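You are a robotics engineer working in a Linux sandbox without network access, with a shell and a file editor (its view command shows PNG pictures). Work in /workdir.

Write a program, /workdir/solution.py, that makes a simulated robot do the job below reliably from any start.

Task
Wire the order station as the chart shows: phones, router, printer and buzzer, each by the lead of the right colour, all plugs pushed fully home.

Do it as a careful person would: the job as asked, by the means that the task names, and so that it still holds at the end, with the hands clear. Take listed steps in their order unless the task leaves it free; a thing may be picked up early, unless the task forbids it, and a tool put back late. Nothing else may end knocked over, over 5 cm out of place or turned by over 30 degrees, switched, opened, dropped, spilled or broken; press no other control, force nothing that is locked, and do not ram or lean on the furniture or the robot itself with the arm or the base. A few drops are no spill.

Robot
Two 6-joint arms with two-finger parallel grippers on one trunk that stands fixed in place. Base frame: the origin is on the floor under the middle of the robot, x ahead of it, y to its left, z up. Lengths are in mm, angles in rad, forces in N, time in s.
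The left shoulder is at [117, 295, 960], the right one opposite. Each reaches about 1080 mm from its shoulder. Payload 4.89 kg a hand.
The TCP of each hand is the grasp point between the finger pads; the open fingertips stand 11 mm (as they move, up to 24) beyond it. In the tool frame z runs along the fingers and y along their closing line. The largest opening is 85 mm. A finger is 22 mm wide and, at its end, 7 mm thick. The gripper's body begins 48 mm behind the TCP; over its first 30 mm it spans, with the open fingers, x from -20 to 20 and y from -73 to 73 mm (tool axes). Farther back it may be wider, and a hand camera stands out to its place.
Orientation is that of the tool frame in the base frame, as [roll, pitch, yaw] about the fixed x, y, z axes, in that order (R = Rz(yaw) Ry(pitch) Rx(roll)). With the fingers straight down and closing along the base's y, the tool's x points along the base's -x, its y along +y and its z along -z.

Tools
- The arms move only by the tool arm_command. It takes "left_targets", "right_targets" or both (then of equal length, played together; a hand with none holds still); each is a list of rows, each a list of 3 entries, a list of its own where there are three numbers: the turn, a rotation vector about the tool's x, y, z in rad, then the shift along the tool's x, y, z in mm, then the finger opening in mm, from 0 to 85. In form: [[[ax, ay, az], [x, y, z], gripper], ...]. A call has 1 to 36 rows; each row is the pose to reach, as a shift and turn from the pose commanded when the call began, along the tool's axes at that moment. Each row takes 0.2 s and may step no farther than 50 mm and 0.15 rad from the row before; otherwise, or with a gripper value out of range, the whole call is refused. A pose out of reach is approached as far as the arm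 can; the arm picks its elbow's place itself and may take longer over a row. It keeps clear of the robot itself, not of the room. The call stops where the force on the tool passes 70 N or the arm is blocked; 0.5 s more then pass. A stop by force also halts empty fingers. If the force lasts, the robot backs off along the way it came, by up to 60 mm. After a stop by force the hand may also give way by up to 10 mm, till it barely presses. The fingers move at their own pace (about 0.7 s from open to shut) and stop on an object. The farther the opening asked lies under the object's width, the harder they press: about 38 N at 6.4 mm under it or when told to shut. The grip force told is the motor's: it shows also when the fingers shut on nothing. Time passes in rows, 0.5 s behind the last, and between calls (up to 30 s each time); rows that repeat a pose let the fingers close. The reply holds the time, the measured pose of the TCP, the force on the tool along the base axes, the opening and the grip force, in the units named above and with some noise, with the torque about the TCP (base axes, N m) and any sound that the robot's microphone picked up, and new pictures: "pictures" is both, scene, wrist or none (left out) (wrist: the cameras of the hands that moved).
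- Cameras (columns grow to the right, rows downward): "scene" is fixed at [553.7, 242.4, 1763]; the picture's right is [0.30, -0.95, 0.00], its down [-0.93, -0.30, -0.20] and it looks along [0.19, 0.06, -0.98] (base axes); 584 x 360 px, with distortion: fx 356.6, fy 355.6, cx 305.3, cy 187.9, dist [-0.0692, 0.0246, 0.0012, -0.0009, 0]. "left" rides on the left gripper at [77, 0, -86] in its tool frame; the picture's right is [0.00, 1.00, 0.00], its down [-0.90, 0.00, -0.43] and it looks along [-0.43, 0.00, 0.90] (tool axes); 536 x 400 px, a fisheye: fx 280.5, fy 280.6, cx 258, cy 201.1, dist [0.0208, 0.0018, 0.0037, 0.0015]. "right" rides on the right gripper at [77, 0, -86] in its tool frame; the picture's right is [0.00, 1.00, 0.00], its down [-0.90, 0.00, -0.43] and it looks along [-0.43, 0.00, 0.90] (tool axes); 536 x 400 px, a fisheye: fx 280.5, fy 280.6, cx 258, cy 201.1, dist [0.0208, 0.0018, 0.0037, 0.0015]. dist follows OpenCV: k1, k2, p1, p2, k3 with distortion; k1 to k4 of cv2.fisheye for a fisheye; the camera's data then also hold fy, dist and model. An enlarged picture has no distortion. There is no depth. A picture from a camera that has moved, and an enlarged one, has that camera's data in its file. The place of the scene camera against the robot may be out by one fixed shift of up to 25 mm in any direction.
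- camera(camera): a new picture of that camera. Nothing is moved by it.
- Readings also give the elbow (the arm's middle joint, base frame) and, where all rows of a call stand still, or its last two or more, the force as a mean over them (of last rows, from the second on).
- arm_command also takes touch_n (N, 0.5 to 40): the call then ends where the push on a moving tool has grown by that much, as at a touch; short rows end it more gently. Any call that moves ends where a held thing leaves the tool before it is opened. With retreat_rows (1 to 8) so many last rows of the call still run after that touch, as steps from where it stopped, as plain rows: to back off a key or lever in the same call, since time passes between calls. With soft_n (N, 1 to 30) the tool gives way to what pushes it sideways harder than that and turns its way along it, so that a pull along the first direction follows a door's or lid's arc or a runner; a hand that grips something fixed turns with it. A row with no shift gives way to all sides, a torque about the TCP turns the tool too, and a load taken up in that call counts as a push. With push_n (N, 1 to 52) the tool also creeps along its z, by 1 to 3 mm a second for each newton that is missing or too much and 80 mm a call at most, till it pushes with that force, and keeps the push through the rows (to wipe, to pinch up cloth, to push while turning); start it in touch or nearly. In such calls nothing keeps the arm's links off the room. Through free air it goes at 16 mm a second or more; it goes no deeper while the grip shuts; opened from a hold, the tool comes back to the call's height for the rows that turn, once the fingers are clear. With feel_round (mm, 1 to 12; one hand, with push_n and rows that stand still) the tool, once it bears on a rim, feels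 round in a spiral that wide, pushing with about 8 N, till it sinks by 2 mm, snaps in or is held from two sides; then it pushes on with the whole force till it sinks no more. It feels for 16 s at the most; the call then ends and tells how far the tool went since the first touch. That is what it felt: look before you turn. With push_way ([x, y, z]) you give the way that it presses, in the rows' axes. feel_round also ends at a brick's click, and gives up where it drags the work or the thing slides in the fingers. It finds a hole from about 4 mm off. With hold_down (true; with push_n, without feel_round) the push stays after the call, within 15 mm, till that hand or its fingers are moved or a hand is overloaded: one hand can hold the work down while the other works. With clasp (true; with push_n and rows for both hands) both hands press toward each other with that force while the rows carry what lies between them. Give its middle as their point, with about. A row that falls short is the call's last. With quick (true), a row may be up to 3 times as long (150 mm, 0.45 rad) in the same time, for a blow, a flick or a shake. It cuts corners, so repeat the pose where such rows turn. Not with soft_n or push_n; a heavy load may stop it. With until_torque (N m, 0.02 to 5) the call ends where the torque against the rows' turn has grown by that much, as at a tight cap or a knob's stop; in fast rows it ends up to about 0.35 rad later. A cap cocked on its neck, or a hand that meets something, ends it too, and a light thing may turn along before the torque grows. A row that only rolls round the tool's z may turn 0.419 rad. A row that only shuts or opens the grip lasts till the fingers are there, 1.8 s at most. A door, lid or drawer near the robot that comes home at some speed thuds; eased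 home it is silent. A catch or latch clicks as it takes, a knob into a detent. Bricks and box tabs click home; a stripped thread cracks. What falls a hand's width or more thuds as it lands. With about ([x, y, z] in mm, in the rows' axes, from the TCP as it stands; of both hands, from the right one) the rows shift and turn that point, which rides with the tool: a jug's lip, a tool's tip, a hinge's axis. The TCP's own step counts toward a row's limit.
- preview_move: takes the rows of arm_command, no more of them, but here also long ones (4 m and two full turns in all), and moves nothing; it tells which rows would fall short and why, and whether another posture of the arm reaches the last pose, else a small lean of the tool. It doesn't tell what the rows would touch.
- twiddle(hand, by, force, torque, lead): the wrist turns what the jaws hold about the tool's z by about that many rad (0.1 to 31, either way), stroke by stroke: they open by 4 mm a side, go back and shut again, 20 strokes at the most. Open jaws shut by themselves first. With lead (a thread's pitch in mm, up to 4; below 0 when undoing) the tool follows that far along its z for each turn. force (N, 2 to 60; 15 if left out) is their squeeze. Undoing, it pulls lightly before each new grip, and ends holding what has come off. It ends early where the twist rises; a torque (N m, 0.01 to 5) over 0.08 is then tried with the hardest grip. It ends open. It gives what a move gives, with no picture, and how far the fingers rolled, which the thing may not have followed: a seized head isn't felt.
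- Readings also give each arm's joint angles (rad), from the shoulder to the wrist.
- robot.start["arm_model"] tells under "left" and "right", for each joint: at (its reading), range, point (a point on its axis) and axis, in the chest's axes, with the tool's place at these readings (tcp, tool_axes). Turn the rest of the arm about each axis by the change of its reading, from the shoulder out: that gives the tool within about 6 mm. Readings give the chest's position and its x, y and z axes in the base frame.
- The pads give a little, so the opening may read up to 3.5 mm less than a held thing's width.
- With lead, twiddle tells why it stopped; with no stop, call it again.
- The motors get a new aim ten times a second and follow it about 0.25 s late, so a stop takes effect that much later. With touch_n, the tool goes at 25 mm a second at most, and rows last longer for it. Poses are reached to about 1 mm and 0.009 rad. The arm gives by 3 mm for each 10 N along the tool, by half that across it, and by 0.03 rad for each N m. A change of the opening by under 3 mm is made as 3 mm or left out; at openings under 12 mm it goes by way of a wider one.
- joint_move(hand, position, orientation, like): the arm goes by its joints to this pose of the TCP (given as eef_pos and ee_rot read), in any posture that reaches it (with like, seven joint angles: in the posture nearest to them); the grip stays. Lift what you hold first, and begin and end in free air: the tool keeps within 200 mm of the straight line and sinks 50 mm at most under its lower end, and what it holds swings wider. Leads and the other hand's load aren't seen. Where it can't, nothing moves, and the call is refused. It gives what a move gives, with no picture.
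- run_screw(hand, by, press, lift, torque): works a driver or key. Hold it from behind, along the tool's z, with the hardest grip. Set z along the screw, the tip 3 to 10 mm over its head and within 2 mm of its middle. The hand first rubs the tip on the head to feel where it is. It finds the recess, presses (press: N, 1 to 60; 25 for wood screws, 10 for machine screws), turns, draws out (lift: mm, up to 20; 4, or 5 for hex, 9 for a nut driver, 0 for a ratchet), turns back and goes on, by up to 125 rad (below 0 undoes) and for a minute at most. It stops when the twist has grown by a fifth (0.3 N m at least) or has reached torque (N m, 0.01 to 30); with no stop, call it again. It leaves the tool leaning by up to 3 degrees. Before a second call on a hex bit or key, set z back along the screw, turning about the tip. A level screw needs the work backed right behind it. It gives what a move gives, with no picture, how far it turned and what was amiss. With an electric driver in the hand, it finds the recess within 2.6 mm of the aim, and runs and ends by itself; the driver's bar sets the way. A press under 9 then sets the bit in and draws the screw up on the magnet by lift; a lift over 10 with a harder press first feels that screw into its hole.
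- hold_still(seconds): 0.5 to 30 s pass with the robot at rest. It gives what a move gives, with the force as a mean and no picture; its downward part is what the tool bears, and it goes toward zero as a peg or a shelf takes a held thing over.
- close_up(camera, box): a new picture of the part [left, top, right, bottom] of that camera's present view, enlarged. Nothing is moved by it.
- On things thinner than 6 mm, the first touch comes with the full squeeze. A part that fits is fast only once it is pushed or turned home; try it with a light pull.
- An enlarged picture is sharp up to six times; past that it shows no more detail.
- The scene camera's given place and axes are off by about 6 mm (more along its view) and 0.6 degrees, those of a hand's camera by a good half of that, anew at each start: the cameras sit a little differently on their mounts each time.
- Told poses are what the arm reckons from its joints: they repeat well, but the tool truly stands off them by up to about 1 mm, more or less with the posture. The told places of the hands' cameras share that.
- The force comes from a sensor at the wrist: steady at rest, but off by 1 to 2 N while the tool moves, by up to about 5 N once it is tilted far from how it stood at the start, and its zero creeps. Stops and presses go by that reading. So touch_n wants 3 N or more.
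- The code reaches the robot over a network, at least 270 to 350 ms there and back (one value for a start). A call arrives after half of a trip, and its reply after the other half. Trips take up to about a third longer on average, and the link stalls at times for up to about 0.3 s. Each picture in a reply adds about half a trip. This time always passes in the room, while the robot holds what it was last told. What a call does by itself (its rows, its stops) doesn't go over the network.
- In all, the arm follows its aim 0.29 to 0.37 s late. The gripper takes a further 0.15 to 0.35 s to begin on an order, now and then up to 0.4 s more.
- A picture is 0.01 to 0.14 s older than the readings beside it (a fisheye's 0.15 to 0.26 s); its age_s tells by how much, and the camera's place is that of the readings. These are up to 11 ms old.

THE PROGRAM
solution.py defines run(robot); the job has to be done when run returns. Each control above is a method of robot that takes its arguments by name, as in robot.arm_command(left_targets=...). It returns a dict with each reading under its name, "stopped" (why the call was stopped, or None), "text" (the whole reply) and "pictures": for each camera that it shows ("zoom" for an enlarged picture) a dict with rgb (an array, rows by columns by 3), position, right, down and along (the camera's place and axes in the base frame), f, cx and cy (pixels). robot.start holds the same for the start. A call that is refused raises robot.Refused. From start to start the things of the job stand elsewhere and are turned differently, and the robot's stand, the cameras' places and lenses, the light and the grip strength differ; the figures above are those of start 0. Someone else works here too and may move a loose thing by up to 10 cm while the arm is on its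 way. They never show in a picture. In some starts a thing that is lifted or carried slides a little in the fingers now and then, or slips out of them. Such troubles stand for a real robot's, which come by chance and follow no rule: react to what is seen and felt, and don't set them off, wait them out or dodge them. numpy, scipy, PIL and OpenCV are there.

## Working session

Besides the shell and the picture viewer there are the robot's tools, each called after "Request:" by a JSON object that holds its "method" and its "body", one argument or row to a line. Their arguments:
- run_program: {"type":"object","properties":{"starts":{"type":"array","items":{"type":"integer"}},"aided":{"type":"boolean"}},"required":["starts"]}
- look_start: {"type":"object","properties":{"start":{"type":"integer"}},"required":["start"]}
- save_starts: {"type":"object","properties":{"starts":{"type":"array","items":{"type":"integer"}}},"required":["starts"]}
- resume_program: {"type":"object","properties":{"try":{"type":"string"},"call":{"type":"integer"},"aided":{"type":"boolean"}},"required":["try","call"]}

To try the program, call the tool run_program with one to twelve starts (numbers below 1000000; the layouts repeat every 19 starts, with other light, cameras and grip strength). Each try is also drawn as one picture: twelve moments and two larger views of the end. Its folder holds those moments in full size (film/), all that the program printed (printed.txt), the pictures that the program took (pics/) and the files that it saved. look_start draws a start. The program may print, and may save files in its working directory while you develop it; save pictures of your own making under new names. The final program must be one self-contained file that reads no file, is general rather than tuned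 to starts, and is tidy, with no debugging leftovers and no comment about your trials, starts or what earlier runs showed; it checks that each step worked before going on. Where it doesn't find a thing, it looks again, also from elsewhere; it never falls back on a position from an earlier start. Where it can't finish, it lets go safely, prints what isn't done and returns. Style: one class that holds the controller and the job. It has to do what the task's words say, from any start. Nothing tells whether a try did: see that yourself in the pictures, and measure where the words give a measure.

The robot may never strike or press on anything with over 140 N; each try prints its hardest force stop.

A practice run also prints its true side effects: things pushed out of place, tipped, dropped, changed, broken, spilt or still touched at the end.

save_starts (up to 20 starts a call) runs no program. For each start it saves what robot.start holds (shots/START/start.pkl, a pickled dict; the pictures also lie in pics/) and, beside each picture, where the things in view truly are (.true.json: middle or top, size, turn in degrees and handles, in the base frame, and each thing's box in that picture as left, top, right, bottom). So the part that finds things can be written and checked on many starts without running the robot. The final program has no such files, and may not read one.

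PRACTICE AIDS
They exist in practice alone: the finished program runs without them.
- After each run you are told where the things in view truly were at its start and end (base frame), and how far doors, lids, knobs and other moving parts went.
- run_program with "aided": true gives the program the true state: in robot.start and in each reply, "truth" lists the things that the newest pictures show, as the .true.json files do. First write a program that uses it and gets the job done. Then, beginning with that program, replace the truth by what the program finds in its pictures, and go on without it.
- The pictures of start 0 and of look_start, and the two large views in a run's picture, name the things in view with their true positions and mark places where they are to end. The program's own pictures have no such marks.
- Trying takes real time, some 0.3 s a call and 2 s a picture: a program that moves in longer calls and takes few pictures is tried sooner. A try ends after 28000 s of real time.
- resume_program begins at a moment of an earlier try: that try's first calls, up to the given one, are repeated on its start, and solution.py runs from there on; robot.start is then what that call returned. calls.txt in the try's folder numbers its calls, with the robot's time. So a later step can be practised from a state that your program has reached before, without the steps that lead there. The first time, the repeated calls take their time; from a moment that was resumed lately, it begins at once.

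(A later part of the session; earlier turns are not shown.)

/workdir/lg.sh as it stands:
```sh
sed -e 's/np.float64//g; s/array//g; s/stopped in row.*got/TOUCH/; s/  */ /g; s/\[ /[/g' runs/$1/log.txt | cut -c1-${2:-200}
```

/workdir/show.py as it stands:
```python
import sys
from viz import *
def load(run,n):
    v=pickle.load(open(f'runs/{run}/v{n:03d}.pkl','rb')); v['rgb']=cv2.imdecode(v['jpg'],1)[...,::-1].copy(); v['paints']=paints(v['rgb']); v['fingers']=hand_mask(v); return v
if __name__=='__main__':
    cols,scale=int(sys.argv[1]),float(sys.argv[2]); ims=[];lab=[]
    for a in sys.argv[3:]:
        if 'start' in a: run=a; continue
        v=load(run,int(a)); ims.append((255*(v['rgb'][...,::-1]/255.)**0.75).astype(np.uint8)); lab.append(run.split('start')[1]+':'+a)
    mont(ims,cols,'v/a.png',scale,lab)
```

```bash
cd /workdir; ls runs; sh lg.sh 008_start12 230; echo; sh lg.sh 008_start3 230
```

```text
002_start0
003_start0
004_start0
005_start0
007_start0
007_start16
007_start20
007_start36
008_start10
008_start11
008_start12
008_start3
 out of reach ['charger 1', 'charger 2', 'charger 3', 'charger 12 V']
 out of reach ['charger 1', 'charger 2', 'charger 3', 'charger 12 V']
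[1][2][3][4][5]survey left 8 0.08 [815.018 344.481 741.063 0. ] [1.538 1.51 -1.647 -0.006 0. -0. ]
[6] touch [-155.81 76.18 -0.86 -0. 0. -0. ] [-0.1 0.1 0.7] TOUCH
 refit 0.11 [814.832 344.331 740.202 0. ] [1.477 0.745 -1.374 -0.006 -0. 0. ]
[7]white 41 ['jack [-171. -217.3 5.3] [89. -0. 1.] 0.93', 'jack [-127.4 -200.7 5.5] [88. -0. -2.] 0.92']
[8] seen jack [-128.1 -201. 8.4] [89. -5. -2.] 0.78
 grasp for buzzer BELL [((0.45), 'left', ([-128.29, -207.32, 5.21, 1.55, 0. , 0.2 ]), 21.0)]
[9] hover jack [-129.4 -202.6 6.9] [89. -2. -3.] 0.93
 down None 0.6 [0.1 -0.3 -0.1]
 grip 10.8 11.0 28.6 [-0.1 -0.6 -0.1]
[10] held jack [-75.3 -375.2 55.9] [0. -0. 0.] 0.43 moved [1. -0.6 0.2] 0.0
[11] hole buzzer BELL [('buzzer BELL', 1.42)] [0. 0.12 -0.19]
[12] push 0 0 1:1.0/2,1,1 3:2.4/6,1,0 5:4.7/4,2,0 7:5.0/10,-0,-1 9:5.5/12,-1,-1 11:6.7/15,-1,-1 13:7.5/18,-2,-2 15:11.8/11,-0,-2S 17:11.9/17,-1,-2 19:12.0/24,-3,-5 21:13.0/25,-4,-6 23:14.1/28,-4,-6
 pull 13.6:13.8/0.8 12.9:13.8/-2.3 12.2:13.8/-2.7
[13]white 101 ['jack [-168.3 -242. 4.9] [70. -3. 0.] 0.93']
[14] seen jack [-168.2 -242.1 5.1] [70. -10. -2.] 0.47
 grasp for printer BELL [((1.68), 'left', ([-169.09, -244.59, 3.46, 1.22, -0.05, 0.2 ]), 21.0)]
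[15] hover jack [-170.2 -241.9 4.9] [69. -6. -1.] 0.89
 down None -0.0 [-0.5 -0.3 -0.2]
 grip 11.2 11.0 28.4 [0.1 -0.2 0.1]
[16] held jack [-75.9 -297.7 55.4] [0. -0. 1.] 0.91 moved [1.5 -0.9 0.3] 0.6
[17] hole printer BELL [('printer BELL', 1.03)] [0. -0.08 -0.08]
[18] push 0 0 1:0.8/0,-0,-1 3:2.6/2,2,0 5:3.8/4,2,1 7:6.3/2,1,2 9:7.6/4,2,2 11:8.4/8,0,1 13:9.3/10,-1,-0 15:10.2/14,-0,-1 17:14.3/9,1,1S 19:14.4/15,0,-1 21:14.3/20,-2,-2 23:14.4/27,-3,-5
 pull 13.9:14.4/1.3 13.2:14.4/-2.4 12.5:14.4/-2.7
[19]blue 160 ['lan [-43.3 -239.3 5.3] [67. -5. -2.] 0.84', 'lan [-73.5 -243.3 5.5] [67. -7. -3.] 0.81']
[20] seen lan [-74.1 -243.3 6.9] [68. -5. -0.] 0.76
 grasp for router LAN [((2.86), 'left', ([-76.45, -249.03, 2.96, 1.19, 0. , 0.2 ]), 25.0)]
[21] hover lan [-75.8 -243.3 5.9] [68. -1. -1.] 0.98
 down None -0.0 [0.1 0.1 0.2]
 grip 15.2 15.0 29.0 [0.2 -0.2 0.1]
[22] held lan [-74.3 -171.3 55.2] [0. -0. 0.] 0.72 moved [0.8 -0.5 0.3] 0.4
[23] hole router LAN [('router LAN', 1.43)] [0. 0.15 0.05]
[24] push 0 0 1:0.8/2,2,1 3:2.4/5,1,1 5:5.2/4,2,2 7:5.9/6,1,1 9:6.5/10,2,1 11:7.5/13,0,-1 13:11.0/8,2,0S 15:12.1/12,0,0 17:12.2/19,1,-1 19:12.2/24,-1,-2 21:12.3/31,-2,-3
 pull 11.8:12.2/2.7 11.1:12.2/0.7 10.4:12.1/-2.1 9.7:12.1/-2.3 9.0:12.1/-5.4
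[25]blue 220 ['lan [-23.4 -228.9 5.6] [33. -2. -2.] 0.79']
[26] seen lan [-24.3 -229. 7. ] [34. -3. -0.] 0.78
 grasp for printer LAN [((1.01), 'left', ([-29.8 , -232.77, 6.13, 0.59, -0.12, 0.32]), 25.0)]
[27] hover lan [-25.6 -229. 6.2] [33. -2. -1.] 0.94
 down None 0.9 [-0.3 0. 0.5]
 grip 15.6 15.0 28.8 [0. 0.3 0.2]
[28] held lan [-74.1 -243.1 55.7] [0. -0. 0.] 0.56 moved [0.3 -0.3 0.2] 0.3
[29] hole printer LAN [('printer LAN', 0.92)] [0. 0.04 0.1 ]
[30] push 0 0 1:1.1/5,1,-0 3:1.1/11,1,-2
 push 0 1.2 1:1.0/3,2,1 3:1.2/8,2,-1 5:1.3/13,-0,-2
 push 0 -1.2 1:0.2/6,0,-1 3:1.3/10,-0,-4
 push 1.2 0 1:0.8/5,3,-0 3:1.3/8,3,-1 5:1.3/15,1,-3
 push -1.2 0 1:1.0/3,-1,-1 3:1.3/10,-2,-2
 push 0 2.4 1:1.2/3,1,2 3:1.5/6,0,1 5:1.5/13,-0,-1
 push 0 -2.4 1:-0.6/10,-2,-4
[31]blue 293 ['lan [-113.4 -247.7 5.4] [-7. -1. -2.] 0.85']
[32] seen lan [-113.6 -247.7 6. ] [-7. -1. 5.] 0.80
 grasp for printer LAN [((0.0), 'left', ([-115.88, -247.42, 2.49, -0.12, 0. , 0.2 ]), 25.0)]
[33] hover lan [-114.1 -247.7 5.5] [-7. -0. -1.] 0.97
 down None 0.1 [-0.3 0.2 -0.1]
 grip 15.2 15.0 29.0 [0.1 0.5 -0.1]
[34] held lan [-75.3 -243.3 55. ] [-0. 0. -0.] 0.80 moved [-0.4 -0.4 -0.2] -0.3
[35] hole printer LAN [('printer LAN', 0.86)] [0. 0.01 -0.17]
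[36] push 0 0 1:1.8/2,0,2 3:2.8/5,1,2 5:5.4/3,-0,2 7:6.3/7,1,1 9:7.1/10,1,0 11:8.1/14,-1,0 13:12.2/8,0,1S 15:12.3/14,-1,-0 17:12.3/21,-1,-1 19:12.3/24,-2,-2 21:12.3/31,-3,-3
 pull 11.8:12.2/4.2 11.1:12.4/0.2 10.4:12.4/-0.1 9.7:12.3/-2.9
[37]black 348 ['barrel [-74.2 87.1 5.3] [73. -6. -4.] 0.81', 'barrel [-116.3 99.5 5.3] [73. -7. -5.] 0.77']
[38] seen barrel [-74.6 86.7 6.1] [73. -5. -1.] 0.77
 grasp for router 12 V [((0.0), 'left', ([-75.23, 84.54, 2.49, 1.28, 0. , 0.2 ]), 22.0)]
[39] hover barrel [-75.6 87.9 4.6] [73. -2. -1.] 0.94
 down None -0.2 [-0.2 0. 0. ]
 grip 12.0 12.0 28.9 [-0.5 -0.1 -0.1]
[40] held barrel [-71. -123.4 56.2] [0. -0. 1.] 0.69 moved [0.7 -0.5 0.2] 0.3
[41] hole router 12 V [('router 12 V', 0.95)] [0. 0.15 -0.1 ]
[42] push 0 0 1:1.9/1,-1,1 3:2.4/4,0,3 5:3.9/8,0,3 7:5.5/10,-1,2 9:6.0/13,-1,2 11:9.6/8,1,2S 13:10.4/11,-0,3 15:10.5/18,0,2 17:10.5/25,-1,1 19:10.6/30,-3,-0
 pull 10.1:10.6/2.9 9.4:10.6/0.5 8.7:10.6/0.1 8.0:10.6/-2.1 7.3:10.6/-1.9 6.6:10.6/-4.9
[43]black 408 ['barrel [-119.8 87.9 5.5] [62. -9. 2.] 0.83']
[44] seen barrel [-120.1 87.7 6. ] [61. -8. -3.] 0.69
 grasp for charger 12 V [((0.0), 'left', ([-121.3 , 85.21, 5.04, 1.07, -0.14, 0.2 ]), 22.0)]
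[45] hover barrel [-121. 88.2 5.1] [62. -4. -2.] 0.87
 down None 0.7 [-0.1 0.2 -0.6]
 grip 12.8 12.0 29.2 [0.2 -0.2 0.8]
[46] held barrel [-70. -60.4 56.3] [0. -0. 1.] 0.85 moved [1.1 -0.1 0.4] 0.8
[47] hole charger 12 V [('charger 12 V', 1.26)] [0. -0.02 -0.02]
[48] push 0 0 1:1.8/2,1,0 3:2.9/5,-0,1 5:4.1/8,1,0 7:5.3/12,0,0 9:5.9/14,-1,-1 11:9.7/8,-0,0S 13:9.8/14,-1,-1 15:9.8/21,-1,-2 17:9.8/28,-1,-3
 pull 9.3:9.9/3.7 8.6:9.9/4.0 7.9:9.9/0.2 7.2:9.9/-2.5 6.5:9.9/-2.0 5.8:9.8/-6.4
[49]pink 466 ['usb-c [-122.7 -21.6 3.8] [69. -9. 3.] 0.83', 'usb-a [-74.9 -24.6 4.3] [77. -7. 1.] 0.82']
[50] seen usb-c [-123.3 -21.8 5.8] [69. -7. 1.] 0.77
 grasp for pink phone [((0.0), 'left', ([-124.16, -24.12, 3.3 , 1.21, 0. , 0.2 ]), 23.0)]
[51] hover usb-c [-124.8 -22. 4.8] [69. -3. -2.] 0.96
 down None 0.8 [-0.8 0.1 0.5]
 grip 13.2 13.0 28.9 [-0.3 0.6 0.9]
[52] held usb-c [-68.2 146.2 55.9] [0. 0. -0.] 0.82 moved [1.1 -0.7 0.2] -0.1
[53] hole pink phone [('pink phone', 1.24)] [0. 0.08 -0.26]
[54] push 0 0 1:0.9/5,-1,-1 3:1.3/8,-1,-2 5:2.3/11,-0,-3
 push 0 1.2 1:0.1/4,-1,-1 3:1.6/7,1,0 5:2.4/11,0,-0
 push 0 -1.2 1:0.5/4,-1,-3 3:0.9/10,-1,-4
 push 1.2 0 1:0.3/7,-0,-2 3:0.3/10,-1,-2
 push -1.2 0 1:0.6/4,-1,-0 3:1.4/8,-1,-2 5:2.6/10,-0,-2 7:3.7/14,-1,-4 9:6.8/11,-1,-4S 11:6.9/18,-1,-5 13:7.0/22,1,-6 15:7.0/27,-1,-7
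 pull 6.5:7.0/4.0 5.8:6.9/0.6 5.1:6.9/-3.7
[55]pink 539 ['usb-a [-49.7 -7.7 5.1] [11. 2. -2.] 0.89']
[56] seen usb-a [-50.4 -7.7 5.7] [11. -1. -1.] 0.87
 grasp for charger 1 [((0.07), 'left', ([-52.71, -8.16, 2.75, 0.2 , 0. , 0.2 ]), 27.0)]
[57] hover usb-a [-51.1 -7.8 5.1] [11. 0. -2.] 0.96
 down None 0.1 [0.5 -0.2 -0.3]
 grip 16.8 17.0 28.9 [0.5 -0. 0. ]
[58] held usb-a [-71.6 60. 55.3] [0. -0. 1.] 0.80 moved [0.3 -0.5 0.1] 0.8
[59] hole charger 1 [('charger 1', 1.39)] [0. -0.07 -0.11]
[60] push 0 0 1:0.9/2,-0,2 3:2.3/7,0,2 5:3.6/9,1,1 7:4.6/13,0,0 9:8.1/9,1,1S 11:9.3/9,1,1 13:9.4/16,0,-1 15:9.4/22,0,-2 17:9.4/29,0,-5
 pull 8.9:9.3/5.3 8.2:9.3/0.6 7.5:9.3/1.0 6.8:9.3/-2.5 6.1:9.2/-5.7
[61][62]yellow 597 ['usb-c [-173.7 396. 4.5] [101. 2. 0.] 0.90', 'usb-a [-129.8 404. 5.2] [108. 1. 1.] 0.86']
[63] seen usb-a [-130.2 403.9 6.4] [108. -4. 1.] 0.84
 grasp for charger 3 [((0.0), 'left', ([-129.44, 401.67, 3.41, 1.88, 0. , 0.2 ]), 27.0)]
[64] hover usb-a [-131.6 402.7 5.3] [108. -1. -2.] 0.95
 down None 0.5 [0.2 0.2 0.6]
 grip 17.2 17.0 28.2 [0.4 -0. 0.4]
[65] held usb-a [-70.1 -20.7 56.5] [0. 0. 0.] 0.79 moved [1.4 -0.9 0.3] -0.0
[66] hole charger 3 [('charger 3', 1.13)] [0. 0.15 -0.07]
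[67] push 0 0 1:0.8/5,1,0 3:2.1/7,2,1 5:3.2/8,1,0 7:4.4/13,2,-1 9:7.6/8,1,0S 11:8.8/11,1,-3 13:8.9/18,1,-4 15:8.8/23,2,-4 17:9.0/29,-0,-5
 pull 8.5:8.8/2.3 7.8:8.8/2.1 7.1:8.7/-2.8
[68]yellow 655 ['usb-c [-146.6 288.6 4.3] [104. 2. 3.] 0.87']
[69] seen usb-c [-146.8 288.7 4.4] [104. -2. 3.] 0.77
 grasp for yellow phone [((0.26), 'left', ([-146.19, 286.11, 2.49, 1.82, 0. , 0.2 ]), 23.0)]
[70] hover usb-c [-148.5 288.1 4.3] [104. -1. -1.] 0.97
 down None 0.3 [0.6 0.3 -0.3]
 grip 13.2 13.0 28.8 [0.1 0.2 -0.3]
[71] held usb-c [-68.4 237.8 54.9] [0. -0. -0.] 0.84 moved [1.2 -0.4 0.3] -0.2
[72] hole yellow phone [('yellow phone', 1.22)] [0. 0.02 -0.15]
[73] push 0 0 1:0.4/3,-1,-0 3:1.4/6,-0,1 5:2.0/10,-2,0
 push 0 1.2 1:0.4/5,1,-2 3:0.5/10,-0,-2
 push 0 -1.2 1:0.9/4,0,-1 3:1.4/7,1,-2 5:2.8/11,-0,-3 7:3.6/15,1,-3 9:7.2/9,0,-3S 11:7.3/16,1,-4 13:7.4/22,2,-6 15:7.3/29,2,-7
 pull 6.8:7.1/4.7 6.1:7.0/0.7 5.4:7.1/-2.9
[74]green 721 ['usb-a [-59.4 294.6 4.2] [76. -16. 2.] 0.80', 'usb-c [-81.3 265. 4.4] [102. -9. 1.] 0.71']
[75] seen usb-c [-81.8 264.7 5.9] [101. -5. -4.] 0.78
 grasp for green phone [((5.43), 'left', ([-80.41, 258.19, 4.74, 1.76, -0.12, 0.2 ]), 23.0)]
[76] hover usb-c [-83.5 264.2 5.7] [100. -2. -6.] 0.96
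 down None 0.3 [0. 0.2 0.5]
 grip 13.6 13.0 28.7 [-0.5 0.4 0.2]
[77] held usb-c [-68.7 329.5 55.9] [0. -0. 0.] 0.71 moved [1.3 -0.6 0.5] 0.3
[78] hole green phone [('green phone', 1.27)] [0. 0.02 -0.22]
[79] push 0 0 1:0.4/5,0,-0 3:0.4/11,0,-1
 push 0 1.2 1:0.8/3,1,0 3:1.2/10,1,-0
 push 0 -1.2 1:0.5/5,-1,-0 3:0.5/11,-0,-1
 push 1.2 0 1:0.7/3,-1,0 3:0.6/11,-0,-0
 push -1.2 0 1:0.9/5,0,-1 3:1.3/9,1,-2
 push 0 2.4 1:0.4/5,1,-1 3:0.5/11,0,-1
 push 0 -2.4 1:0.5/6,1,-1 3:0.6/11,1,-1
[80]green 793 ['usb-c [-116.9 335.3 4.2] [53. -4. 2.] 0.88', 'usb-a [-71.9 300.6 4.3] [63. -13. 1.] 0.81']
[81] seen usb-a [-72.4 300.3 4.5] [63. -5. -1.] 0.77
 grasp for charger 2 [((0.0), 'left', ([-73.58, 298.01, 2.49, 1.11, 0. , 0.2 ]), 27.0)]
[82] hover usb-a [-73.1 300.8 4. ] [64. -1. -1.] 0.94
 down None -0.1 [0.2 -0.5 0.4]
 grip 17.2 17.0 28.7 [0.2 -0.8 0.9]
[83] held usb-a [-70.3 20. 55.7] [0. -0. 0.] 0.78 moved [1.2 -0.5 0.3] 0.2
[84] hole charger 2 [('charger 2', 1.34)] [0. 0.15 -0.11]
[85] push 0 0 1:1.9/2,-0,1 3:3.0/4,0,1 5:3.9/8,-0,1 7:5.2/11,0,0 9:6.2/14,0,-1 11:9.8/8,1,-0S 13:10.4/14,0,-0 15:10.5/22,1,-2 17:10.4/25,-1,-2 19:10.6/31,-0,-4
 pull 10.1:10.6/4.2 9.4:10.6/4.2 8.7:10.7/0.5 8.0:10.5/-2.6
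[86]green 850 ['usb-c [-162.6 212.3 4. ] [70. -9. 3.] 0.84']
[87] seen usb-c [-163.6 211.9 7. ] [69. -9. 0.] 0.73
 grasp for green phone [((0.27), 'left', ([-164.28, 209.31, 5.28, 1.21, -0.15, 0.2 ]), 23.0)]
[88] hover usb-c [-164.5 211.4 6.3] [70. -12. -2.] 0.95
 down None 0.5 [0.1 0.2 0. ]
 grip 12.8 13.0 28.9 [0.2 0.1 0.5]
[89] held usb-c [-68.4 329.1 55.1] [0. -0. -1.] 0.87 moved [0.8 -0.7 -0. ] -0.6
[90] hole green phone [('green phone', 1.24)] [0. -0.1 -0.1]
[91] push 0 0 1:0.4/6,0,-2 3:0.9/11,2,-2
 push 0 1.2 1:0.5/6,0,-1 3:1.0/10,0,-1
 push 0 -1.2 1:0.1/6,-0,-2 3:1.2/10,1,-3
 push 1.2 0 1:-0.4/7,-0,-1 3:-0.5/14,1,-3
 push -1.2 0 1:0.2/6,1,-2 3:0.9/9,1,-2
 push 0 2.4 1:0.9/5,0,-4 3:1.3/9,-0,-4 5:2.3/11,2,-4
 push 0 -2.4 1:0.5/8,-1,-2 3:0.7/14,-0,-3
[92]green 924 ['usb-c [-117.9 325.8 4.5] [35. -1. 2.] 0.90']
[93] seen usb-c [-119. 325.7 7.6] [35. -4. 1.] 0.75
 grasp for green phone [((0.0), 'left', ([-121.06, 324.26, 5.05, 0.6 , 0. , 0.2 ]), 23.0)]
[94] hover usb-c [-119.8 325.6 5.2] [35. -2. -2.] 0.94
 down None 0.4 [-0. -0.2 0. ]
 grip 13.2 13.0 28.7 [-0.2 -0.1 0.7]
[95] held usb-c [-70.5 329. 55. ] [-0. -0. 0.] 0.87 moved [0.5 -0.4 0.1] 0.3
[96] hole green phone [('green phone', 1.24)] [0. -0.1 0.05]
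[97] push 0 0 1:-0.5/3,-0,-0 3:0.3/5,-0,-1 5:1.0/9,-0,-2
 push 0 1.2 1:-0.5/3,-1,3 3:0.5/6,-1,2 5:1.2/10,0,1
 push 0 -1.2 1:-0.2/3,0,-2 3:0.3/6,1,-3 5:1.1/9,0,-4
 push 1.2 0 1:-0.7/2,-0,-0 3:0.3/5,-0,-1 5:0.8/9,0,-2
 push -1.2 0 1:-0.1/2,-0,-0 3:0.1/7,0,-1 5:1.2/11,-1,-1
 push 0 2.4 1:-0.1/2,-0,0 3:-0.2/8,1,-1 5:-0.0/13,-0,-2
 push 0 -2.4 1:-0.2/-0,0,0 3:-0.1/7,1,-1 5:0.0/10,0,-1
 ASTRAY [-2.8 -0.5 -2. ] -20.1, -377.0, 1374.9]
left joints allow a turn about the tool's z of: [3.316, -2.618]
chest position: [-0.0, -0.0, 960.2]
chest axes: [[1.0, -0.0001, 0.0], [0.0001, 1.0, 0.0001], [0.0, -0.0001, 1.0]]
[98][99][100]NOT DONE ['green phone'] 1017.4

 out of reach ['charger 1', 'charger 2', 'charger 3', 'charger 12 V']
 out of reach ['charger 1', 'charger 2', 'charger 3', 'charger 12 V']
[1][2][3][4][5]survey left 8 0.12 [813.784 395.737 740.044 0.001] [3.046 -2.041 3.044 -0. 0.003 0.003]
[6] touch [-109.67 55.88 0.66 -0. 0. 0. ] [-0.1 0. 0.4] TOUCH
 refit 0.14 [813.926 395.81 740.699 0.001] [3.027 -1.397 2.916 0. 0.003 0.002]
[7]white 40 ['jack [-29.5 -310.7 5.5] [82. -1. 0.] 0.90', 'jack [-73.1 -304.9 5.4] [82. -1. 0.] 0.79']
[8] seen jack [-29.9 -310.8 6.2] [82. -1. 0.] 0.90
 grasp for buzzer BELL []
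[9] seen jack [-74.1 -304.8 7.9] [82. -3. 1.] 0.82
 grasp for printer BELL [((4.21), 'left', ([-74.37, -307.03, 4.31, 1.44, 0. , 0.2 ]), 21.0)]
[10] hover jack [-74.7 -305.1 6.5] [82. -1. -2.] 0.94
 down None 1.2 [-0.5 -1.1 1.1]
 grip 10.9 11.0 39.8 [-0.3 -0.8 1.2]
[11] held jack [-77.4 -296.8 55.4] [0. -0. -0.] 0.90 moved [-0.8 0. -0.1] 0.1
[12] hole printer BELL [('printer BELL', 0.58)] [0. -0.03 0.14]
[13] push 0 0 1:0.3/2,1,1 3:2.3/4,0,2 5:3.6/6,0,3 7:6.1/4,0,2 9:6.8/6,0,1 11:8.0/10,1,0 13:8.7/14,1,-0 15:12.7/8,1,1S 17:13.0/11,-1,-1 19:13.2/19,-1,-4 21:13.2/22,-2,-4 23:13.2/29,-2,-4
 pull 12.7:13.1/0.7 12.0:13.1/-3.5
[14]white 99 ['jack [-29.7 -308.9 5.8] [82. 1. -1.] 0.69']
[15] seen jack [-30. -310.3 5.9] [82. -1. 0.] 0.75
 grasp for buzzer BELL []
[16]blue 106 ['lan [-96.5 -214.1 5.2] [78. -8. 1.] 0.86', 'lan [-53.2 -222.1 5.3] [79. -6. -1.] 0.84']
[17] seen lan [-97.1 -214.2 6.6] [79. -5. 1.] 0.80
 grasp for router LAN [((0.81), 'left', ([-97.53, -216.31, 2.58, 1.37, 0. , 0.2 ]), 21.0)]
[18] hover lan [-97.8 -213.1 5.4] [79. -1. -1.] 0.97
 down None -0.0 [0. 0.5 -0.1]
 grip 14.8 15.0 40.2 [-0.6 0.5 0.1]
[19] held lan [-76.1 -170.9 54.5] [0. -0. -0.] 0.69 moved [-0.5 -0.3 -0. ] -0.1
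[20] hole router LAN [('router LAN', 1.31)] [0. -0.1 0.06]
[21] push 0 0 1:0.8/-0,-0,1 3:2.4/2,-0,2 5:3.3/5,1,2 7:6.1/4,-0,2 9:7.0/7,-1,1 11:7.8/11,-1,1 13:8.7/14,-1,0 15:12.9/8,0,2S 17:13.0/13,-1,1 19:13.1/20,-0,-0 21:13.1/26,-2,-1
 pull 12.6:13.0/0.7 11.9:12.9/-3.4
[22]blue 161 ['lan [-52.9 -221.7 5.2] [74. -6. -1.] 0.84']
[23] seen lan [-53.3 -221.8 5.9] [74. -5. 1.] 0.83
 grasp for printer LAN [((5.97), 'left', ([-55.06, -228.38, 4.86, 1.29, -0.12, 0.2 ]), 25.0)]
[24] hover lan [-53.9 -220.4 5.4] [74. -2. -1.] 0.96
 down None 0.5 [0.4 -0. 0. ]
 grip 15.6 15.0 39.8 [0.4 -0. 0.3]
[25] held lan [-75.5 -243. 55.6] [0. -0. -1.] 0.72 moved [-0.5 0.1 -0.1] -0.7
[26] hole printer LAN [('printer LAN', 1.18)] [0. -0.14 -0.03]
[27] push 0 0 1:1.1/2,2,-0 3:2.3/3,2,0 5:2.6/10,1,-0 7:2.5/17,1,-2 9:2.6/23,-0,-3 11:2.6/26,-2,-3 13:2.7/33,-1,-4
 push 0 1.2 1:1.1/3,-1,1 3:2.5/5,1,3 5:2.7/10,0,2 7:2.7/16,-2,0 9:3.2/19,-0,-1 11:3.3/26,-2,-1
 push 0 -1.2 1:2.0/2,0,-1 3:3.2/4,1,-1 5:4.5/6,-0,-2 7:6.6/5,0,-1 9:7.1/9,-0,-2 11:7.8/13,-1,-2 13:8.6/18,-1,-3 15:9.4/22,-1,-4 17:13.2/15,-0,-2S 19:13.3/24,-1,-4 21:13.3/27,-2,-4
 pull 12.8:13.3/5.2 12.1:13.3/1.5 11.4:13.3/1.4 10.7:13.2/-2.5 10.0:13.2/-6.3
[28]black 244 ['barrel [-144.2 13.5 5.2] [74. -7. 3.] 0.82', 'barrel [-186.3 26.2 5.3] [74. 1. 3.] 0.79']
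[29] seen barrel [-144.9 13.2 7.2] [74. -3. -1.] 0.78
 grasp for router 12 V [((0.0), 'left', ([-145.49, 11.13, 3.21, 1.28, 0. , 0.2 ]), 22.0)]
[30] hover barrel [-144.9 15.1 4.9] [74. -1. -2.] 0.92
 down None 1.1 [-0.6 0.4 -0.4]
 grip 12.1 12.0 40.0 [-0.8 0.7 -0.3]
[31] held barrel [-72.2 -122.8 56.8] [0. -0. 1.] 0.62 moved [-0.7 -0.2 0. ] 1.0
[32] hole router 12 V [('router 12 V', 0.7)] [0. -0.03 -0.01]
[33] push 0 0 1:1.0/2,-1,-1 3:2.4/5,1,4 5:3.3/6,0,4 7:5.0/7,1,4 9:5.9/12,1,3 11:9.4/8,1,4S 13:10.5/8,-0,4 15:10.6/15,1,2 17:10.6/21,-1,1 19:10.6/28,0,0
 pull 10.1:10.5/2.3 9.4:10.5/0.0 8.7:10.5/-2.7
[34]black 298 ['barrel [-186.3 26.5 5.5] [74. -3. 2.] 0.81']
[35] seen barrel [-186.6 26. 3.3] [73. -1. 4.] 0.70
 grasp for charger 12 V [((0.12), 'left', ([-187.42, 23.27, 2.49, 1.28, 0. , 0.2 ]), 22.0)]
[36] hover barrel [-186.8 29.2 2.6] [73. -0. 2.] 0.97
 down None 1.4 [-0.4 -0.2 -0.5]
 grip 12.1 12.0 39.1 [-1.1 -0.2 -0.2]
[37] held barrel [-71.9 -60.3 56.5] [0. -0. 0.] 0.90 moved [-0. -0.4 0.1] 0.4
[38] hole charger 12 V [('charger 12 V', 0.97)] [0. -0.01 0.04]
[39] push 0 0 1:2.2/1,0,-0 3:3.2/3,-1,-0 5:4.0/6,0,1 7:5.7/7,1,4 9:7.0/9,2,4 11:7.5/13,1,4 13:8.3/16,1,2 15:12.6/12,-1,4S 17:12.7/18,-0,4 19:12.6/22,-1,3 21:12.7/28,-0,2
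 pull 12.2:12.7/2.1 11.5:12.7/-0.6 10.8:12.7/-0.5 10.1:12.7/-4.0
 ASTRAY [0.8 -0.4 -2.5] ]
right_elbow: [-17.9, -377.0, 1375.9]
left joints allow a turn about the tool's z of: [2.967, -3.142]
chest position: [0.1, 0.0, 960.0]
chest axes: [[1.0, 0.0, 0.0], [0.0, 1.0, 0.0], [0.0, 0.0, 1.0]]
 ASTRAY [0.3 1.2 4. ] elbow: [-17.9, -377.0, 1375.9]
left joints allow a turn about the tool's z of: [2.967, -3.142]
chest position: [-0.0, 0.0, 960.0]
chest axes: [[1.0, 0.0, 0.0001], [0.0, 1.0, 0.0], [-0.0001, 0.0, 1.0]]
[40]pink 355 ['usb-a [-46. -37.7 4. ] [83. 4. 3.] 0.87', 'usb-c [-89.5 -30.8 3.5] [82. -10. 2.] 0.85']
[41] seen usb-c [-90.3 -30.9 5.6] [82. -7. 0.] 0.84
 grasp for pink phone [((0.0), 'left', ([-90.67, -33.4 , 3.07, 1.43, 0. , 0.2 ]), 23.0)]
[42] hover usb-c [-91. -30.4 4.9] [82. -3. -2.] 0.85
 down None 0.2 [-0.4 -0.5 -0.1]
 grip 13.3 13.0 40.3 [0.1 -0.7 0.1]
[43] held usb-c [-70.8 145.3 55.3] [0. 0. 0.] 0.84 moved [-0.7 -0.3 -0. ] 0.2
[44] hole pink phone [('pink phone', 1.19)] [0. -0.19 0.02]
[45] push 0 0 1:0.1/2,-0,1 3:1.1/7,-1,1 5:2.5/10,-1,-0
 push 0 1.2 1:0.1/6,0,-0 3:0.1/12,1,-2
 push 0 -1.2 1:0.3/3,-1,-1 3:1.4/8,1,-1 5:2.6/10,-0,-3 7:3.3/14,0,-3 9:6.7/9,-1,-2S 11:6.8/14,-0,-2 13:6.9/20,-1,-3 15:6.9/28,0,-6
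 pull 6.4:6.8/0.1 5.7:6.7/-3.1
[46]pink 416 ['usb-a [-25.9 -31.7 5. ] [-17. -1. -2.] 0.88']
[47] seen usb-a [-26.9 -32. 7. ] [-17. 5. -3.] 0.75
 grasp for charger 1 [((1.61), 'left', ([-32.82, -30.13, 6.05, -0.3 , 0. , 0.55]), 27.0)]
[48] hover usb-a [-27.8 -31.7 5.1] [-17. 1. -1.] 0.88
 down None 0.4 [1. 0.4 0.2]
 grip 17.2 17.0 40.1 [1. 0.3 0.3]
[49] held usb-a [-72.8 59.7 55.7] [-0. 0. 2.] 0.58 moved [0.1 -0.2 0.2] 1.8
[50] hole charger 1 [('charger 1', 1.37)] [0. -0.1 -0.11]
[51] push 0 0 1:0.8/2,-0,-1 3:1.6/4,-1,-1 5:2.5/7,0,-1 7:4.0/8,-2,-1 9:4.5/13,-1,-2 11:8.5/8,-1,-0S 13:8.8/14,-1,-1 15:8.9/19,-2,-2 17:9.0/25,-1,-3 19:9.2/28,-1,-3
 pull 8.7:9.2/-0.1 8.0:9.2/-2.2 7.3:9.1/-5.6
[52]yellow 466 ['usb-c [-169.3 306.5 4.5] [99. 2. -1.] 0.92', 'usb-a [-125.9 313.5 4.6] [99. -0. -1.] 0.75']
[53] seen usb-a [-126.1 313.3 5.4] [99. -0. -2.] 0.75
 grasp for charger 3 [((2.65), 'left', ([-126.22, 313.92, 2.49, 1.72, 0. , 0.2 ]), 27.0)]
[54] hover usb-a [-127. 314.2 5. ] [99. -0. -3.] 0.84
 ASTRAY [0.2 -0.9 2.8] _elbow: [-17.9, -377.0, 1375.9]
left joints allow a turn about the tool's z of: [4.189, -1.745]
chest position: [0.0, 0.1, 959.8]
chest axes: [[1.0, 0.0, 0.0], [0.0, 1.0, 0.0001], [0.0, -0.0001, 1.0]]
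 down None 2.8 [-0.9 -0.1 1.6]
[55]yellow 486 ['usb-c [-169.1 306.4 4.9] [99. 2. -1.] 0.91', 'usb-a [-124.2 313.7 4.9] [98. -4. 0.] 0.72']
[56] seen usb-a [-124.5 313.6 6.4] [98. -5. -0.] 0.74
 grasp for charger 3 [((3.49), 'left', ([-124.21, 311.27, 3.43, 1.71, 0. , 0.2 ]), 27.0)]
[57] hover usb-a [-125.1 314.6 5.2] [98. -2. -2.] 0.83
 down None 0.6 [-0. -1.6 3.7]
 grip 17.6 17.0 40.0 [3.8 -2. 5.7]
[58] held usb-a [-73.8 -20. 53.8] [-0. -0. 1.] 0.53 moved [-0.1 -0.3 0.2] 0.8
[59] hole charger 3 [('charger 3', 1.19)] [0. 0.05 0.08]
[60] push 0 0 1:0.2/-0,-0,1 3:2.0/1,-0,-0 5:3.1/5,-0,0 7:3.1/11,2,-3 9:3.3/17,0,-4 11:3.4/23,1,-5 13:3.5/26,1,-5
 ASTRAY [-1.1 0.1 -2.4] 
right_elbow: [-17.9, -377.0, 1375.9]
left joints allow a turn about the tool's z of: [2.793, -3.142]
chest position: [0.0, -0.0, 959.9]
chest axes: [[1.0, 0.0, 0.0], [0.0, 1.0, 0.0], [0.0, 0.0, 1.0]]
 push 0 1.2 1:0.1/-0,-0,-1 3:1.9/2,-0,1 5:3.0/6,-1,5 7:3.3/9,-0,4 9:3.4/16,-1,1 11:3.5/23,0,-0 13:3.8/30,-1,-1
 push 0 -1.2 1:1.1/0,0,0 3:2.8/3,-0,0 5:3.4/5,1,-0 7:3.7/11,1,-1 9:3.9/16,-0,-2 11:3.9/23,1,-4 13:4.0/26,0,-6
 push 1.2 0 1:0.8/1,0,0 3:1.6/6,0,0 5:1.6/11,-1,-0
 push -1.2 0 1:0.9/1,0,-0 3:2.5/4,-1,2 5:3.4/7,-2,2 7:4.2/10,-2,0 9:4.2/15,-2,-1 11:4.2/21,-1,-3 13:4.3/28,-1,-4
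 push 0 2.4 1:0.8/-0,-0,0 3:1.6/4,-1,-0 5:1.6/10,-2,-1
 push 0 -2.4 1:0.5/1,1,-0 3:1.7/3,1,-0 5:1.8/12,2,-1
[61][62]yellow 600 ['usb-c [-164.9 278.3 4.7] [95. 1. 2.] 0.90', 'usb-a [-119. -21.2 5.2] [-34. 4. 0.] 0.70']
[63] seen usb-c [-164.9 278.9 3.5] [95. 1. -2.] 0.87
 grasp for yellow phone [((0.7), 'left', ([-164.71, 276.15, 2.49, 1.65, 0. , 0.2 ]), 23.0)]
[64] hover usb-c [-165.5 280.2 4.4] [95. 0. -1.] 0.98
 down None 0.2 [-0. -0.5 -0.8]
 grip 12.9 13.0 39.6 [-0.4 -0.4 -0.9]
[65] held usb-c [-72. 238.5 54.7] [-0. 0. 0.] 0.89 moved [-1.3 -0.1 -0.1] 0.2
[66] hole yellow phone [('yellow phone', 1.18)] [0. 0.01 -0.16]
[67] push 0 0 1:0.1/2,-0,1 3:1.4/6,1,2 5:2.2/10,1,2
 push 0 1.2 1:0.6/3,-1,1 3:0.7/9,-2,0
 push 0 -1.2 1:0.4/4,-1,-2 3:1.3/6,-0,-1 5:1.9/10,-1,-3
 push 1.2 0 1:0.8/1,-0,-0 3:0.9/7,-1,-1 5:0.8/15,1,-2
 push -1.2 0 1:0.3/2,1,1 3:1.4/6,0,1 5:2.1/10,2,2
 push 0 2.4 1:0.6/1,-0,1 3:0.7/7,-0,0 5:0.6/15,1,-1
 push 0 -2.4 1:0.6/1,0,-0 3:0.6/8,2,-1 5:0.7/14,2,-2
[68][69][70]yellow 695 ['usb-c [-120.1 240. 5.1] [29. 4. 2.] 0.86', 'usb-a [-122.5 7.7 4.9] [-25. 10. 0.] 0.60']
[71] seen usb-c [-121.4 239.9 9.4] [28. 1. 1.] 0.77
 grasp for yellow phone [((2.16), 'left', ([-123.58, 238.77, 6.85, 0.49, 0. , 0.2 ]), 23.0)]
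[72] hover usb-c [-121.9 240.4 9.2] [28. -3. -3.] 0.96
 down None -0.4 [0.1 0.3 0.1]
 grip 13.3 13.0 40.0 [0.5 0.3 0. ]
[73] held usb-c [-71.7 238.8 54.5] [0. -0. -1.] 0.87 moved [-0.6 -0.1 -0.3] -1.3
[74] hole yellow phone [('yellow phone', 1.14)] [0. 0.1 0.08]
[75] push 0 0 1:0.1/3,-0,-0 3:1.0/6,1,-1 5:1.8/10,0,-2
 push 0 1.2 1:-0.3/2,-1,3 3:0.8/4,-1,2 5:1.5/11,-0,1
 push 0 -1.2 1:0.2/3,-0,-3 3:1.0/7,-0,-4 5:1.2/13,1,-5
 push 1.2 0 1:0.3/1,0,-0 3:0.3/7,1,-0 5:0.3/14,1,-2
 push -1.2 0 1:0.3/2,-0,-0 3:0.9/5,-1,-1 5:1.7/9,1,-3 7:2.9/12,0,-3 9:3.7/15,-0,-3 11:6.8/12,-0,-2S 13:6.8/18,0,-3 15:6.9/24,1,-3 17:6.9/30,1,-5
 pull 6.4:6.8/-2.8
[76]green 768 ['usb-c [-106.9 318.6 3.7] [85. -14. 4.] 0.88', 'usb-a [-46.1 271.8 4.5] [76. 20. 1.] 0.78']
[77] seen usb-c [-107.1 318.3 4.4] [85. -12. -1.] 0.75
 grasp for green phone [((2.31), 'left', ([-107.42, 315.53, 3.06, 1.49, 0.03, 0.2 ]), 23.0)]
[78] hover usb-c [-107.9 319.8 3.5] [86. -5. -1.] 0.92
 down None 0.0 [0.1 0.8 0. ]
 grip 13.3 13.0 39.3 [0.3 0.9 0. ]
[79] held usb-c [-71.4 330.5 55.3] [0. 0. -0.] 0.88 moved [-0.6 -0.1 -0.1] -0.2
[80] hole green phone [('green phone', 1.13)] [0. -0.08 -0.22]
[81] push 0 0 1:0.2/0,-1,3 3:1.7/3,0,3 5:1.9/7,0,3 7:2.1/14,2,2
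 push 0 1.2 1:0.1/-0,-0,-1 3:1.6/3,1,-0 5:1.5/10,2,-2
 push 0 -1.2 1:0.2/1,-0,-0 3:1.5/3,-0,0 5:2.5/7,-0,-1 7:3.1/11,2,-1 9:4.1/13,1,-2 11:8.0/8,3,-1S 13:8.1/14,2,-2 15:8.1/20,4,-2 17:8.1/26,4,-4 19:8.2/33,5,-5
 pull 7.7:8.1/-3.2
[82]green 835 ['usb-a [-46.2 271.8 4.4] [78. 19. 3.] 0.79']
[83] seen usb-a [-46.8 271.7 4.3] [77. -4. -0.] 0.78
 grasp for charger 2 []
[84][85][86]NOT DONE ['charger 2', 'charger 3', 'buzzer BELL'] 858.0
```

View /workdir/start0/pics/000_scene.png

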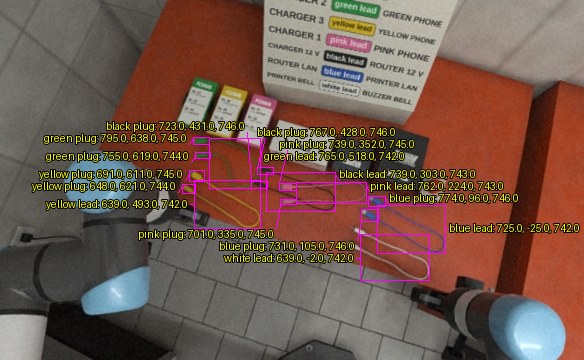

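```bash
cd /workdir; python3 show.py 3 0.9 008_start12 98 99 100 008_start3 84 85 86; ls runs/008_start12 | grep -v '^v'; ls runs/008_start12/film; grep -n "" runs/008_start12/calls.txt | sed -n 1,12p | cut -c1-200
```

```text
calls.txt
film
film.png
log.txt
pics
printed.txt
solution.py
00_0s.png
01_46s.png
02_85s.png
03_125s.png
04_181s.png
05_256s.png
06_320s.png
07_440s.png
08_607s.png
09_752s.png
10_881s.png
11_1018s.png
1:1 3.6 s arm_command
2:2 7.2 s arm_command
3:3 7.6 s close_up
4:4 10.8 s arm_command
5:5 11.2 s close_up
6:6 14.3 s arm_command
7:7 14.7 s close_up
8:8 18.1 s arm_command
9:9 18.4 s close_up
10:10 23.7 s arm_command
11:11 24.0 s close_up
12:12 28.1 s arm_command
```

View /workdir/v/a.png

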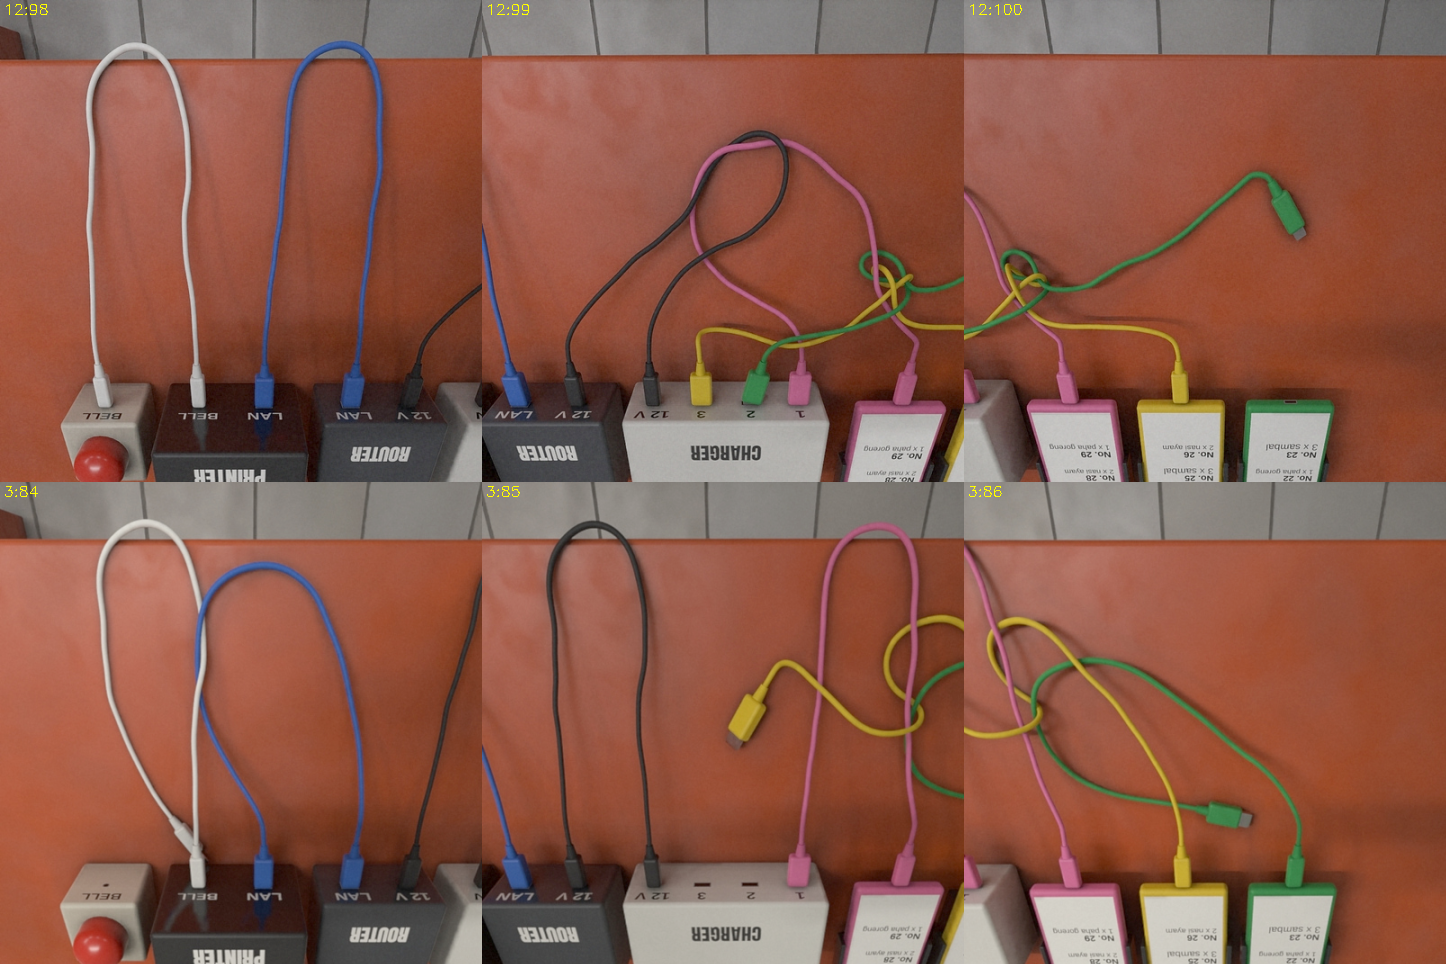

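```bash
cd /workdir; ls shots/0 shots/0/pics; python3 - <<'E'
import json
d=json.load(open('shots/0/pics/000_scene.true.json'))
print(type(d)); 
for t in (d if isinstance(d,list) else d.get('things',d))[:6]: print(str(t)[:300])
E
grep -o '.\{80\}snap.\{80\}' -r runs/008_start12/printed.txt runs/008_start12/calls.txt | head -3; tail -5 runs/008_start12/printed.txt | cut -c1-400
```

```text
shots/0:
pics
start.pkl

shots/0/pics:
000_left.json
000_left.png
000_left.true.json
000_right.json
000_right.png
000_right.true.json
000_scene.json
000_scene.png
000_scene.true.json
<class 'dict'>
{'name': 'green lead', 'centre': [765.0, 518.0, 742.0], 'corners': [[804.0, 618.0, 745.0], [697.0, 481.0, 742.0], [763.0, 445.0, 742.0], [812.0, 599.0, 743.0]], 'top_z': 745.0, 'box': [209, 138, 260, 188]}
{'name': 'green plug', 'centre': [795.0, 638.0, 745.0], 'size': [17.0, 10.0, 47.0], 'yaw': 24.0, 'tilt': 90, 'foot_top_z': [740.0, 750.0], 'box': [193, 137, 209, 144]}
{'name': 'green plug', 'centre': [755.0, 619.0, 744.0], 'size': [13.0, 9.0, 44.0], 'yaw': 24.0, 'tilt': 90, 'foot_top_z': [740.0, 749.0], 'box': [195, 152, 210, 158]}
{'name': 'yellow lead', 'centre': [639.0, 493.0, 742.0], 'corners': [[643.0, 601.0, 744.0], [601.0, 414.0, 742.0], [635.0, 401.0, 742.0], [685.0, 591.0, 745.0]], 'top_z': 745.0, 'box': [194, 180, 260, 228]}
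{'name': 'yellow plug', 'centre': [691.0, 611.0, 745.0], 'size': [17.0, 10.0, 47.0], 'yaw': -14.0, 'tilt': 90, 'foot_top_z': [740.0, 750.0], 'box': [189, 170, 204, 181]}
{'name': 'yellow plug', 'centre': [648.0, 621.0, 744.0], 'size': [13.0, 9.0, 44.0], 'yaw': -14.0, 'tilt': 90, 'foot_top_z': [740.0, 749.0], 'box': [182, 184, 195, 193]}
missing ['green phone'] real 1920
```

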